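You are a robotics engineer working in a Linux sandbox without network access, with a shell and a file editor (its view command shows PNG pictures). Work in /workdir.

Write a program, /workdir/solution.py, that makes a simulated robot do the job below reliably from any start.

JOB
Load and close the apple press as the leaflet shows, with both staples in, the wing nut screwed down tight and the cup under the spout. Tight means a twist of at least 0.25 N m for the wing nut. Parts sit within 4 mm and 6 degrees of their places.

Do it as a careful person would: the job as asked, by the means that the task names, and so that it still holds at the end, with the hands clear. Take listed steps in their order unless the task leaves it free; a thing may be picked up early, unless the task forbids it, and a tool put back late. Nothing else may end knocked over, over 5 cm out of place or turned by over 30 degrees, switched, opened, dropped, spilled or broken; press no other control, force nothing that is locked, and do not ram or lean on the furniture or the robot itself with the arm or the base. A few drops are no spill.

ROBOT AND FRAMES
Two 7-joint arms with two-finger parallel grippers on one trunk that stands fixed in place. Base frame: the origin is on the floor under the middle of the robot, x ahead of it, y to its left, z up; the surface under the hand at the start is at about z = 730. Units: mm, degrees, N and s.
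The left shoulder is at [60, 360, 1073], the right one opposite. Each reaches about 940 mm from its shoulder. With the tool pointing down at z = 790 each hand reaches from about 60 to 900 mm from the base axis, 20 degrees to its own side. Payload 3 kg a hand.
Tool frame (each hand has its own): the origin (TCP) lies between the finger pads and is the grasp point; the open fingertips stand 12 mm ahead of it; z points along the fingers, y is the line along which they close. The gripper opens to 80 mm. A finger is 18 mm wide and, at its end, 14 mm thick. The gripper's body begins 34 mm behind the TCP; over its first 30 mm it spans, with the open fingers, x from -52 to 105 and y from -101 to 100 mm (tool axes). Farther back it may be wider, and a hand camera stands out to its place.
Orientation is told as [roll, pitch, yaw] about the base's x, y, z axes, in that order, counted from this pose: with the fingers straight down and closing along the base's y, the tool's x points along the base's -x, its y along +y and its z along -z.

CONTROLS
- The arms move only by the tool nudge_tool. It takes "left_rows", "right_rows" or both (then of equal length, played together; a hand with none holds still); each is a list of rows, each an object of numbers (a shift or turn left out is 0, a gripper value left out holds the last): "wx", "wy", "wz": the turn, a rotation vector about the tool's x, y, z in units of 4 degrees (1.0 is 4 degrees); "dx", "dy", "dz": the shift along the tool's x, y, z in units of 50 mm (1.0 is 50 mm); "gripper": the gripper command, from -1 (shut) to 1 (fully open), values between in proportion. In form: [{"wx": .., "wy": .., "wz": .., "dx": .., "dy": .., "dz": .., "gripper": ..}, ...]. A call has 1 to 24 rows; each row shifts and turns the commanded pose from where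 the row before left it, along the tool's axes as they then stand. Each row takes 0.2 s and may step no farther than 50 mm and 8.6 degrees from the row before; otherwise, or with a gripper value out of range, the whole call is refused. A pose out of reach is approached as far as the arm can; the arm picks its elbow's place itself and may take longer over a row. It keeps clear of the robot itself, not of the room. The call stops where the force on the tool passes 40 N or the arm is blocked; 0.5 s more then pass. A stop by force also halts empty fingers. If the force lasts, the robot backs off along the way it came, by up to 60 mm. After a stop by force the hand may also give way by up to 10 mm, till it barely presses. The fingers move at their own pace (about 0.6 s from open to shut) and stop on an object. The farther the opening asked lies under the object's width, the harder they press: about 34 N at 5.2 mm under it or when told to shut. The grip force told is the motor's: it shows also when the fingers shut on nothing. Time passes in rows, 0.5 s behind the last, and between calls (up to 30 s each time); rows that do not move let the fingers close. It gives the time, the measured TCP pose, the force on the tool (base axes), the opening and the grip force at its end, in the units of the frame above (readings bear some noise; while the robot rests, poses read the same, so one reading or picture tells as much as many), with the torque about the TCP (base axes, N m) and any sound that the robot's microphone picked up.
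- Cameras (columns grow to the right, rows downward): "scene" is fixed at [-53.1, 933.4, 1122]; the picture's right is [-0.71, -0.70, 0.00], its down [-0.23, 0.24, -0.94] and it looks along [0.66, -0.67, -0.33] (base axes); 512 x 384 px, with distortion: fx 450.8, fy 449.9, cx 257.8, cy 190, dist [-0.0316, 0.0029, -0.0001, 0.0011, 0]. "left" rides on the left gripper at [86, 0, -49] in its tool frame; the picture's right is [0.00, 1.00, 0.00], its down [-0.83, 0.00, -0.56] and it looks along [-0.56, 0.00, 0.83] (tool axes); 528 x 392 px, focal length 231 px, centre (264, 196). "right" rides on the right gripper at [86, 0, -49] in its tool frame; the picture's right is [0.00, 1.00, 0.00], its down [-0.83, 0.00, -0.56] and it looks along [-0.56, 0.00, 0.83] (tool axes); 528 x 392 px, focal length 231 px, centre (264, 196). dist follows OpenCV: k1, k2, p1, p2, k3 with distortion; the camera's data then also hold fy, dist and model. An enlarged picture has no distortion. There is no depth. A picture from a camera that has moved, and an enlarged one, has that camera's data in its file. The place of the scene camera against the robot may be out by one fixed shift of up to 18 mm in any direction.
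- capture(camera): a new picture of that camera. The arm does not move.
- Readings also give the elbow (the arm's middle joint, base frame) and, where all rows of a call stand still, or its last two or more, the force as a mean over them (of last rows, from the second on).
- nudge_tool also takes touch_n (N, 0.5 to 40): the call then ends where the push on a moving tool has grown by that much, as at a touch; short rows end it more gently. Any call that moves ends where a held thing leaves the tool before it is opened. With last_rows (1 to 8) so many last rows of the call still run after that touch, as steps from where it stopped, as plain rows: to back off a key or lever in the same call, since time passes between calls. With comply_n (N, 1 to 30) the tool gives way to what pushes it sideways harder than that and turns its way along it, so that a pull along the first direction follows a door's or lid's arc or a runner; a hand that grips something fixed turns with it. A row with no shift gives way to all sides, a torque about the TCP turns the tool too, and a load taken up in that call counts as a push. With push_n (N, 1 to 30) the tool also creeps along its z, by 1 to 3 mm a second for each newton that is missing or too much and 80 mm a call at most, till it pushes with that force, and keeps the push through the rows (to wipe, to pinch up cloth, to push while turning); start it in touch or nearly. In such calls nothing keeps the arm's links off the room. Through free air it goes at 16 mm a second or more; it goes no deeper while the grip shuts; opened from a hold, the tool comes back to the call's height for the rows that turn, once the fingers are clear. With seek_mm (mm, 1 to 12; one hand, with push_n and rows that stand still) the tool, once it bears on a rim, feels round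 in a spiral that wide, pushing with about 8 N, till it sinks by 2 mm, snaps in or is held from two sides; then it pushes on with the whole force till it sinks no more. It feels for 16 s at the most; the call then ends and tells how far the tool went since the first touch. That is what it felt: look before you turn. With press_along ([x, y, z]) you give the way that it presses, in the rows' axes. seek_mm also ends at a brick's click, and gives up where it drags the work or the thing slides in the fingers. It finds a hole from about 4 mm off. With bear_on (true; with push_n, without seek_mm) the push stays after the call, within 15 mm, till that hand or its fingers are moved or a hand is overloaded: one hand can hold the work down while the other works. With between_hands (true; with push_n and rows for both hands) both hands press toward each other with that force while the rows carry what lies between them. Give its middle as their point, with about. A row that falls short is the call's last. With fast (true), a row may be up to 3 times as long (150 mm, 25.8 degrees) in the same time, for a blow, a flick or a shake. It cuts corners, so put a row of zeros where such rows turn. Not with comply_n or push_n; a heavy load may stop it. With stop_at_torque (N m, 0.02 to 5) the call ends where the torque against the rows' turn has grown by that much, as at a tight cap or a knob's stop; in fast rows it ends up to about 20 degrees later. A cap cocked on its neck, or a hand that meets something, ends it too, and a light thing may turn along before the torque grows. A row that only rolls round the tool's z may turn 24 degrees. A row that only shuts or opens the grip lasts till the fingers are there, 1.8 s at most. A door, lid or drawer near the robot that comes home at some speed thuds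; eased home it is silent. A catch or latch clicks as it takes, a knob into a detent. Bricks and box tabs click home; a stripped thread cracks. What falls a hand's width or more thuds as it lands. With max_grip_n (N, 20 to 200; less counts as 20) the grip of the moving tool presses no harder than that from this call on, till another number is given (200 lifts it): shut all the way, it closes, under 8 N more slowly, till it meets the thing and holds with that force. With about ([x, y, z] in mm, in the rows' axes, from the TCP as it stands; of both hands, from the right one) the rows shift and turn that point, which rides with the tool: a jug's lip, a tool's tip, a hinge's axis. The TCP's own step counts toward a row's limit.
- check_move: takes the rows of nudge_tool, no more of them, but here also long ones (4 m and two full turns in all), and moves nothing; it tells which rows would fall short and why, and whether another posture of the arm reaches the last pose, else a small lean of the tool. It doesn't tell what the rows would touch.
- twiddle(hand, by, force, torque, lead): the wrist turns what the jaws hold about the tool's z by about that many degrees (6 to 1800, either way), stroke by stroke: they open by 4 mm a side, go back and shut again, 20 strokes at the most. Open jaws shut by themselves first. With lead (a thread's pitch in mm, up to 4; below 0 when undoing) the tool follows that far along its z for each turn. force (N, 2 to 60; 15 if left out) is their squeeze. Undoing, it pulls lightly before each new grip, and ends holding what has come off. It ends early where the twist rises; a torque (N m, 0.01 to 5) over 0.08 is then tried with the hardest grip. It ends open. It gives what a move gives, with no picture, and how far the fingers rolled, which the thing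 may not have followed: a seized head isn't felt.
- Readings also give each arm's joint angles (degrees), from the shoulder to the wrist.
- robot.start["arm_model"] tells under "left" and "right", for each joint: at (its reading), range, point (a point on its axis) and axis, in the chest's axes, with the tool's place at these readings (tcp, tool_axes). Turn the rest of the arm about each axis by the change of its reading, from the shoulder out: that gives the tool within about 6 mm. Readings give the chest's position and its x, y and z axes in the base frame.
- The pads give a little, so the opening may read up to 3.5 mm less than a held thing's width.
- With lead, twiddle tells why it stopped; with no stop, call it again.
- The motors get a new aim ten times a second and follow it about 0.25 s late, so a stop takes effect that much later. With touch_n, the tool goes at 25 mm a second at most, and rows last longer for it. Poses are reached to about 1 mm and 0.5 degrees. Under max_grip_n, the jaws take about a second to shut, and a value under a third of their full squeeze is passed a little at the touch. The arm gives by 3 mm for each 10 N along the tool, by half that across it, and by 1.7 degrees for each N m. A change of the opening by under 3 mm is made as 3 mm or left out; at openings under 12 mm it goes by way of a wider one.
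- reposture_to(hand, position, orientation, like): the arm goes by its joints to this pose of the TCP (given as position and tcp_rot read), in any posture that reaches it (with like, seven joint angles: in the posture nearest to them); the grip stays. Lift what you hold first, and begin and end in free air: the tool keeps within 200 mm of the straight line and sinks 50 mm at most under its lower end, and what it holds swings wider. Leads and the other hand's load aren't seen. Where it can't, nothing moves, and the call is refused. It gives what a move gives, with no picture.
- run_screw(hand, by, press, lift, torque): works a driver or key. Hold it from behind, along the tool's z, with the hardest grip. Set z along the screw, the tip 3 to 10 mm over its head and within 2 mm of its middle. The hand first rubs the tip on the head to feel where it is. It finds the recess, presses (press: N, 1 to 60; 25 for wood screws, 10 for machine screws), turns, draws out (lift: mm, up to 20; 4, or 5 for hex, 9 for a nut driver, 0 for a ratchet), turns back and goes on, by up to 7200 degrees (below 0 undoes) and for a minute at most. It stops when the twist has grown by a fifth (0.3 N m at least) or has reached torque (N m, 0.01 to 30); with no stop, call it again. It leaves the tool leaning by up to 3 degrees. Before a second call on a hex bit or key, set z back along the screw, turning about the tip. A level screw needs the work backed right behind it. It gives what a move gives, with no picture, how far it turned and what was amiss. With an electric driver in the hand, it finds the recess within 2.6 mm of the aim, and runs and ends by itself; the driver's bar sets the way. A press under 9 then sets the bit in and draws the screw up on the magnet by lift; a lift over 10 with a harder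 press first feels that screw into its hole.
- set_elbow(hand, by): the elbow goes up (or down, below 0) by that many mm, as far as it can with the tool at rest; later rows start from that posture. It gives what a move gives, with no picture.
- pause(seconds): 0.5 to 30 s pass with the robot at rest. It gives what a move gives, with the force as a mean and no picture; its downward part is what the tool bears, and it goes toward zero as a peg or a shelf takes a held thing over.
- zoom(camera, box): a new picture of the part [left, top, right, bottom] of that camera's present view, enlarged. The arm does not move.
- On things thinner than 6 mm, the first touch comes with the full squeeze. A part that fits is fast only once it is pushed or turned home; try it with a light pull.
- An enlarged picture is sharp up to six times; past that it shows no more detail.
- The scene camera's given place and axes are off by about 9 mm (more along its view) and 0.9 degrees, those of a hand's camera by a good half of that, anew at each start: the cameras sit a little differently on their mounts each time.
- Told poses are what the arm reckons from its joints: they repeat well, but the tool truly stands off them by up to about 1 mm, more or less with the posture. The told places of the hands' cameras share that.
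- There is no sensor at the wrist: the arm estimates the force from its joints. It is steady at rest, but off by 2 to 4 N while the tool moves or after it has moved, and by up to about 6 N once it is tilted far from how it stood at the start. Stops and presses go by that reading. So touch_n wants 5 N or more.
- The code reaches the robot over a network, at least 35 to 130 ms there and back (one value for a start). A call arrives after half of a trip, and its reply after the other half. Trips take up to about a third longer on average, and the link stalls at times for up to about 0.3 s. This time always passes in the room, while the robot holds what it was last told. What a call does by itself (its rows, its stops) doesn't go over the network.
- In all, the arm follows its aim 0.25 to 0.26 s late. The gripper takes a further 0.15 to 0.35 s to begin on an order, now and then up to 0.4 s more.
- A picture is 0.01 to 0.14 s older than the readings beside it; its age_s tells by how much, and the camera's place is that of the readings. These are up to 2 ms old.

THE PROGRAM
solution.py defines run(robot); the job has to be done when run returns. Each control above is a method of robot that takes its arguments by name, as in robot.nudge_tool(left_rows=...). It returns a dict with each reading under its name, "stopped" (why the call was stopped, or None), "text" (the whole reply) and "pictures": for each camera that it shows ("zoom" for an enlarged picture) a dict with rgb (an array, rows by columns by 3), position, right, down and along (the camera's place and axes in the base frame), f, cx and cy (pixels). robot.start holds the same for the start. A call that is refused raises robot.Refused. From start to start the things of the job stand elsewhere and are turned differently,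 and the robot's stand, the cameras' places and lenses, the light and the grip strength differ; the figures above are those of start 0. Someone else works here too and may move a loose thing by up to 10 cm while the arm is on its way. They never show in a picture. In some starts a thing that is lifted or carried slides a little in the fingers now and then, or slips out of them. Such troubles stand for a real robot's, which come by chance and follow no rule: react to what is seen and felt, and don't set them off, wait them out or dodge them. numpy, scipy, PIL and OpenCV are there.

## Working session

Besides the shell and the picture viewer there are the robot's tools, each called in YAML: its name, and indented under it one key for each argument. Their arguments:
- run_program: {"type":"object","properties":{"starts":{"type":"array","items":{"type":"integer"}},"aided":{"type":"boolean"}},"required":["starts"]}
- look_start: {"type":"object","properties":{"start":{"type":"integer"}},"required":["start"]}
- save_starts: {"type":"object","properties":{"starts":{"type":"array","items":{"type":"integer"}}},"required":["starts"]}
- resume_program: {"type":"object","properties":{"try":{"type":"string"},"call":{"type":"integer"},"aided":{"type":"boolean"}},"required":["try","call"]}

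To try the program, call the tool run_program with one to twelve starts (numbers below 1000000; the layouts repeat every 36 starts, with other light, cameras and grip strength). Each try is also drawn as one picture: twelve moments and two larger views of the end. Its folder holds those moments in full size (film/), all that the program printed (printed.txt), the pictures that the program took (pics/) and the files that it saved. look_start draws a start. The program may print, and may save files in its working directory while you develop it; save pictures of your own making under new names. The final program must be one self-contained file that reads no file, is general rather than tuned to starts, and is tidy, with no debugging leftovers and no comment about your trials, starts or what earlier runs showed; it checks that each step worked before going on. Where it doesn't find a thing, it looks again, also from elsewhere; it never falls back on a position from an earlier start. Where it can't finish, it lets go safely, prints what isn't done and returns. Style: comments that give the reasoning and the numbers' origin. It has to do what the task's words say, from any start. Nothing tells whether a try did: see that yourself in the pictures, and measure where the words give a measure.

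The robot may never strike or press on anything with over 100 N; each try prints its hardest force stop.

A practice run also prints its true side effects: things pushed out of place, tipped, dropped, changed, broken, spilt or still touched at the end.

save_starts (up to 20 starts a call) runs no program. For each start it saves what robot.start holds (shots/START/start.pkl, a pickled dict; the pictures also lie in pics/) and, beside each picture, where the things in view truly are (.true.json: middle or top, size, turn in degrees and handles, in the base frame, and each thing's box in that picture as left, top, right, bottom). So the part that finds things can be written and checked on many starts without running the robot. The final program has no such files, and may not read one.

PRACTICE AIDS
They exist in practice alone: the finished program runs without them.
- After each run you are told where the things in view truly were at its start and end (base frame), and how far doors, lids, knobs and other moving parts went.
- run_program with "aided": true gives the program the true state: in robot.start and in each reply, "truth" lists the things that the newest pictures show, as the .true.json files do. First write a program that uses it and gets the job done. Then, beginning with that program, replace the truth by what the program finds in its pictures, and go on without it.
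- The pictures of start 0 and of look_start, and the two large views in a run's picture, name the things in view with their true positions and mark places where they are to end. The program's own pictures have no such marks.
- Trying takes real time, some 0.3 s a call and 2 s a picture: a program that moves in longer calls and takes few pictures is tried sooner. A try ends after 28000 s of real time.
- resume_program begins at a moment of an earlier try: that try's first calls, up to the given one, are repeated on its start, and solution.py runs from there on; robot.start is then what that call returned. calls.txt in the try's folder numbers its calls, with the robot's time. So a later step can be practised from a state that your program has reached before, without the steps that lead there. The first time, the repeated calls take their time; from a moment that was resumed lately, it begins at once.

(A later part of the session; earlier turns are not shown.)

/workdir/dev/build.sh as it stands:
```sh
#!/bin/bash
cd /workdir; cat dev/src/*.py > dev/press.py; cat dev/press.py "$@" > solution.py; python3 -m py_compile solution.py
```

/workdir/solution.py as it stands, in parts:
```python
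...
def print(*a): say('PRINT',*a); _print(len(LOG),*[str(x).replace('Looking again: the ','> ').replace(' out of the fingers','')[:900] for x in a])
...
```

```bash
cd /workdir; for s in 150 94 181 188; do echo "#### $s"; awk '/DROPPED/{f=1} f' runs/042_start$s/dev.txt | grep -E "==|PRINT|find|stopped|sound|heard|loc thrust" | cut -c1-210; done
```

```text
#### 150
94 PRINT Looking again: the thrust plate was DROPPED.
112    find thrust plate 2 s [(np.float64(0.9), 1, [592.0, -287.0, 740.0], '')]
112 == thrust plate rest 1 right lean 0 roll 0.0 skew 0 cost 3.3 TABLE [592.0, -287.0, 740.0] grip [0.0, 30.0, -25.0] t 211.9
118      loc thrust plate 0.76 169 by [-1.1, 0.3, 0.0] 0.0 
118      loc thrust plate 0.79 169 by [0.3, 0.2, -0.6] 0.2 
124      loc thrust plate 0.91 209 by [0.2, 0.1, 0.0] 0.0 
134 PRINT Looking again: the thrust plate has been moved to where a grip fits.
152    find thrust plate 2 s [(np.float64(0.98), 0, [591.0, -279.0, 740.0], 'err [0.4, 0.4, 0.0] -0.0 tilt 0.0/0')]
152 == thrust plate rest 0 right lean 0 roll 0.0 skew 0 cost 0.2 place [591.0, -279.0, 740.0] grip [0.0, 0.0, 20.0] t 286.9
157      loc thrust plate 0.79 297 by [-0.7, -0.4, 0.0] 0.0 err [-0.4, -0.0, 0.0] -0.0 tilt 0.0/0
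163      loc thrust plate 0.79 336 by [-0.2, -0.1, 0.0] 0.0 err [-0.6, -0.1, 0.0] -0.0 tilt 0.0/0
166 PRINT GIVE reached
177 PRINT Looking again: end.
182 PRINT The press is loaded and closed, the wing nut is tight and the cup is under the spout.
#### 94
95 PRINT Looking again: the thrust plate was DROPPED.
113    find thrust plate 2 s [(np.float64(0.9), 1, [696.0, -471.0, 740.0], 'err [0.6, -1.1, 0.0] -0.0 tilt 180.0/180')]
113    find wing nut 6 s [(np.float64(0.91), 0, [767.0, -399.0, 745.0], 'err [0.6, -0.9, 0.0] 0.0 tilt 0.0/0')]
113 == thrust plate rest 1 right lean 0 roll 0.0 skew 0 cost 3.4 TABLE [696.0, -471.0, 740.0] grip [0.0, 30.0, -25.0] t 238.3
119      loc thrust plate 0.78 158 by [-0.1, -0.1, 0.0] 0.0 err [0.5, -1.2, 0.0] -0.0 tilt 180.0/180
119      loc thrust plate 0.84 157 by [0.4, 0.3, -1.0] 0.3 err [1.0, -0.8, -1.0] 0.0 tilt 179.8/180
122      loc thrust plate 0.94 193 by [0.4, 0.5, 0.0] 0.0 err [0.9, -0.6, 0.0] -0.0 tilt 180.0/180
132 PRINT Looking again: the thrust plate has been moved to where a grip fits.
149    find thrust plate 2 s [(np.float64(1.01), 0, [696.0, -462.0, 740.0], 'err [0.5, -1.5, 0.0] -0.0 tilt 0.0/0')]
149 == thrust plate rest 0 right lean 0 roll 0.0 skew 0 cost 0.2 place [696.0, -462.0, 740.0] grip [0.0, 0.0, 20.0] t 309.6
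154      loc thrust plate 0.8 274 by [-0.9, 1.1, 0.0] 0.0 err [-0.4, -0.4, 0.0] -0.0 tilt 0.0/0
157      loc thrust plate 0.83 320 by [-0.2, 0.4, 0.0] 0.0 err [-0.6, 0.0, 0.0] -0.0 tilt 0.0/0
160 PRINT GIVE reached
171 PRINT Looking again: end.
176 PRINT The press is loaded and closed, the wing nut is tight and the cup is under the spout.
#### 181
67 PRINT Looking again: the thrust plate was DROPPED.
87    find thrust plate 2 s [(np.float64(1.05), 1, [534.0, 114.0, 740.0], '')]
87 == thrust plate rest 1 right lean 0 roll 0.0 skew 0 cost 4.8 TABLE [534.0, 114.0, 740.0] grip [-30.0, -0.0, -25.0] t 181.0
96      loc thrust plate 0.72 172 by [-1.0, -0.7, 0.0] 0.0 
96      loc thrust plate 0.85 171 by [0.3, 0.7, -1.6] 0.6 
102      loc thrust plate 0.71 217 by [-0.2, 0.4, 0.0] 0.0 
112 PRINT Looking again: the thrust plate has been moved to where a grip fits.
134    find thrust plate 3 s [(np.float64(1.01), 0, [479.0, 116.0, 740.0], 'err [-0.7, -1.2, 0.0] -0.0 tilt 0.0/0')]
134 == thrust plate rest 0 left lean 0 roll 0.0 skew 0 cost 0.1 place [479.0, 116.0, 740.0] grip [0.0, 0.0, 20.0] t 275.3
143      loc thrust plate 0.82 296 by [-0.5, 0.3, 0.0] 0.0 err [-1.2, -0.9, 0.0] -0.0 tilt 0.0/0
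149      loc thrust plate 0.05 323 by [-1.2, -0.5, 0.0] 0.0 err [42.6, 33.7, 0.0] -0.0 tilt 0.0/0
149 PRINT Looking again: the thrust plate is no longer where it was.
170    find thrust plate 3 s [(np.float64(1.12), 0, [435.0, 82.0, 740.0], 'err [0.0, -0.4, 0.0] -0.0 tilt 0.0/0')]
170 == thrust plate rest 0 left lean 0 roll 0.0 skew 0 cost 0.1 place [435.0, 82.0, 740.0] grip [0.0, 0.0, 20.0] t 337.2
175      loc thrust plate 0.86 295 by [-0.5, 0.2, 0.0] 0.0 err [-0.5, -0.1, 0.0] -0.0 tilt 0.0/0
181      loc thrust plate 0.8 326 by [-0.1, 0.2, 0.0] 0.0 err [-0.5, 0.0, 0.0] -0.0 tilt 0.0/0
184 PRINT GIVE reached
195 PRINT Looking again: end.
201 PRINT The press is loaded and closed, the wing nut is tight and the cup is under the spout.
#### 188
71 PRINT Looking again: the thrust plate was DROPPED.
89    find thrust plate 2 s [(np.float64(1.02), 1, [506.0, -225.0, 740.0], '')]
89    find block 2 s [(np.float64(1.03), 0, [419.0, -232.0, 741.0], '')]
89 == thrust plate rest 1 right lean 0 roll 0.0 skew 0 cost 7.5 DRAG [0.0, -100.0] [506.0, -225.0, 740.0] grip [0.0, 0.0, -13.0] t 171.4
95      loc thrust plate 0.81 170 by [-0.8, -0.8, 0.0] 0.0 
95      loc thrust plate 0.84 170 by [0.3, -0.0, -0.5] 0.2 
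98      loc thrust plate 0.92 188 by [0.2, -0.1, 0.0] 0.0 
101 PRINT Looking again: the thrust plate has been moved to where a grip fits.
119    find thrust plate 2 s [(np.float64(1.0), 1, [507.0, -325.0, 740.0], 'err [-0.4, 1.5, 0.0] -0.0 tilt 180.0/180')]
119 == thrust plate rest 1 right lean 0 roll 0.0 skew 0 cost 3.1 TABLE [507.0, -325.0, 740.0] grip [0.0, 30.0, -25.0] t 234.6
124      loc thrust plate 0.77 159 by [-0.6, -1.3, 0.0] 0.0 err [-1.1, 0.2, 0.0] -0.0 tilt 180.0/180
124      loc thrust plate 0.88 157 by [0.7, 0.5, -1.5] 0.3 err [-0.4, 0.7, -1.5] -0.0 tilt 179.7/180
130      loc thrust plate 0.88 190 by [0.0, 0.2, 0.0] 0.0 err [-1.0, 0.4, 0.0] -0.0 tilt 180.0/180
140 PRINT Looking again: the thrust plate has been moved to where a grip fits.
159    find thrust plate 2 s [(np.float64(0.97), 0, [507.0, -309.0, 740.0], 'err [-0.6, 0.6, 0.0] -0.0 tilt 0.0/0')]
159 == thrust plate rest 0 right lean 0 roll 0.0 skew 0 cost 0.3 place [507.0, -309.0, 740.0] grip [0.0, 0.0, 20.0] t 308.2
164      loc thrust plate 0.74 276 by [-0.2, -0.3, 0.0] 0.0 err [-0.8, 0.4, 0.0] -0.0 tilt 0.0/0
170      loc thrust plate 0.79 312 by [-0.0, -0.3, 0.0] 0.0 err [-0.8, 0.0, 0.0] -0.0 tilt 0.0/0
173 PRINT GIVE reached
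184 PRINT Looking again: end.
189 PRINT The press is loaded and closed, the wing nut is tight and the cup is under the spout.
```

```bash
cd /workdir && cp -r dev/src dev/src_v7 && ./dev/build.sh && awk 'length>120{print FILENAME":"FNR": "length}' dev/src/*.py | wc -l; awk 'length>120{print FILENAME":"FNR": "$0}' dev/src/*.py | sed 's#dev/src/##' ; python3 -m pyflakes solution.py 2>&1 | head; python3 - <<'EOF'
import ast,re,collections
src=open('/workdir/solution.py').read(); t=ast.parse(src)
names=collections.Counter(re.findall(r'[A-Za-z_]\w*',src))
for n in ast.walk(t):
    if isinstance(n,(ast.FunctionDef,ast.ClassDef)) and names[n.name]<2: print('unused def',n.name)
for n in t.body:
    if isinstance(n,ast.Assign):
        for x in ast.walk(n.targets[0]):
            if isinstance(x,ast.Name) and names[x.id]<2: print('unused const',x.id)
    if isinstance(n,(ast.Import,ast.ImportFrom)):
        for a in n.names:
            if names[a.asname or a.name]<2: print('unused import',a.name)
for f in ast.walk(t):
    if isinstance(f,ast.FunctionDef):
        used={x.id for x in ast.walk(f) if isinstance(x,ast.Name) and isinstance(x.ctx,ast.Load)}
        st={x.id for x in ast.walk(f) if isinstance(x,ast.Name) and isinstance(x.ctx,ast.Store)}|{a.arg for a in f.args.args}
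        u=[x for x in st-used if x not in('_','self')]
        if u: print('unused local',f.name,u)
attrs=collections.Counter(x.attr for x in ast.walk(t) if isinstance(x,ast.Attribute) and isinstance(x.ctx,ast.Load))
print('unread attrs',{x.attr for x in ast.walk(t) if isinstance(x,ast.Attribute) and isinstance(x.ctx,ast.Store) and not attrs[x.attr]})
EOF
```

```text
35
20_parts.py:270:               ((0, 180, 0), 360, (40, 86), [grip for grip in basket_grips() if grip.cost < 1.1 and abs(grip.lean) < 50]))
30_planning.py:25:         self.balls = BALLS * [-1, 1] * np.sign(self.axes[4] @ (self.points[5] - self.points[3]))  # the arms are mirrored
30_planning.py:167:         return np.array([(moved[:, 2] - self.under(moved, margin)).min() for moved in (apply(pose, points) for pose in poses)])
30_planning.py:218:                 cost = max(cost, relief.crowding(self.at(*share * np.array(self.entry), self.rise) @ grip.tool, grip.span))
30_planning.py:245:         over = [frame(under[:3, 3] + share * across + [0, 0, 95 * np.cos(np.radians(SCOOP * (1 - 2 * share))) + 12 - 45],
30_planning.py:346:             takes = {(hand, grip): take for (hand, grip), take in self.takes([part.pose], part.rest.choices, everything)[0].items()
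30_planning.py:377:         for (index, choice, opening, cost), strain in zip(options, self.strains([o[1] for o in options], tools, relief)):
30_planning.py:439:                 later[goal] = DETOUR * (1 + thing.detours) + min(cost + onward[choice] for choice, (_, cost) in retakes.items())
30_planning.py:453:         """Like gives, for the plate upside down. It comes to lie where it was, or on the side that the hand comes from."""
30_planning.py:457:             swept = [shifted(thing.pose, *far * facing(start)) for far in range(28, -back - 1, -14)]  # first it slides ahead
30_planning.py:483:             # The thing tips unless its foot reaches ahead of the push and its weight by the friction (0.45) times the height.
30_planning.py:486:                      for heading, lean in itertools.product(range(0, 360, 30), (0, -20, 20, -40, 40)) if ahead.min() > 0]
30_planning.py:500:                 return min(found, key=lambda pair: pair[1] + np.dot(apart(pair[0].at(), thing.pose), [1 / 300, 1 / 120]))[0]
30_planning.py:512:             if grip.exact and ((hand, grip) in direct or part.kind is not STAPLE) and self.opening(alone.pose, grip, own):
30_planning.py:517:             for taker in itertools.islice((other for other in ranked if other[0] != hand and go_together(grip, other[1])), 3):
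30_planning.py:522:         for choices in ([choice for choice, _, _ in options], [(meeting.hand, meeting.grip) for _, meeting, _ in options]):
30_planning.py:528:             tools = (backed(meeting.at() @ grip.tool, back) for grip in (choice[1], meeting.grip) for back in (0, WAIT / 2))
30_planning.py:575:     room = np.minimum(cv2.distanceTransform(free * (relief.heights <= TABLE), cv2.DIST_L2, 5) * Relief.CELL, radius + 90)
40_hands.py:74:             stopped = self.link.call("nudge_tool", **{f"{self.name}_rows": rows[first:first + 24]}, **options)["stopped"]
40_hands.py:134:             raise Trouble(f"the jaws shut to {self.width:.0f} mm on the {thing.kind.name}, not to {grip.width:.0f}", thing)
50_vision.py:31:     crest = cv2.Canny(np.int16(100 * slope * np.cos(angle)), np.int16(100 * slope * np.sin(angle)), 1, 1, L2gradient=True)
50_vision.py:32:     return energy, energy * ((crest > 0) * strength(slope, cv2.GaussianBlur(colours[..., 0], (0, 0), 2)) / size)[..., None]
50_vision.py:378:             maps = [cv2.copyMakeBorder(room * self.map_at(lift + z), *[border] * 4, cv2.BORDER_CONSTANT) for z in rest.levels]
50_vision.py:385:             yield rest.at(*(self.window[0] + CELL * np.array([column, row])), TABLE + float(heights[best]), rest.yaws[turn])
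50_vision.py:409:         colours = np.concatenate([sample(view.likeness(self.kind), view.project(points[view.sees(points, self.known, view.free)]))
50_vision.py:432:                     yield from ((thing, 0.0) for thing in self.level_fits(thing.rest.at(*lying[:2, 3], TABLE, yaw_of(lying))))
60_job.py:6: STATIONS = {"right": [(680, -300, 0, 0), (640, -60, 25, 0), (450, -380, -70, 20), (450, -60, 60, 20), (560, -200, 160, 20)],
60_job.py:7:             "left": [(680, 250, 0, 0), (640, 600, 25, 0), (430, 620, 70, 20), (450, 200, -60, 20), (560, 400, -160, 20)]}
60_job.py:127:         hand.move(*hand.arm.best_way(hand.joints, hand.pose, [hand.arm.gate(hand.pose)], self.relief(hand), hand.load())[1])
60_job.py:190:             found = Finder(views, kind, self.things, self.table, window).find(seats, fallen and bool(kind.upright.choices))
60_job.py:302:         if (locate([hand.look()], [Thing(thing.kind, thing.pose)], besides(self.things, thing), [thing.slack(2)]) or 1) < GONE:
60_job.py:397:             return level_pose @ frame(tip + [0, 0, height], axes @ rot([-side * tilt, 0, 0])) @ frame((0, -side * HOLE_Y, 0))
60_job.py:437:             thing.pose = upright(*hand.pose[:2, 3], hand.pose[2, 3] - hand.grip.tool[2, 3], yaw_of(hand.pose @ hand.held))
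60_job.py:504:         takes = self.planner.takes([nut.pose], [choice for choice in NUT.upright.choices if choice[1].exact], Relief(self.things))[0]
60_job.py:521:         # Parts that lie on the tray (103 mm in radius) but not in their places are in the way. The top one comes off first.
python3.13: No module named pyflakes
unused local paths ['load']
unused local paths ['load', 'grip', 'relief']
unread attrs set()
```

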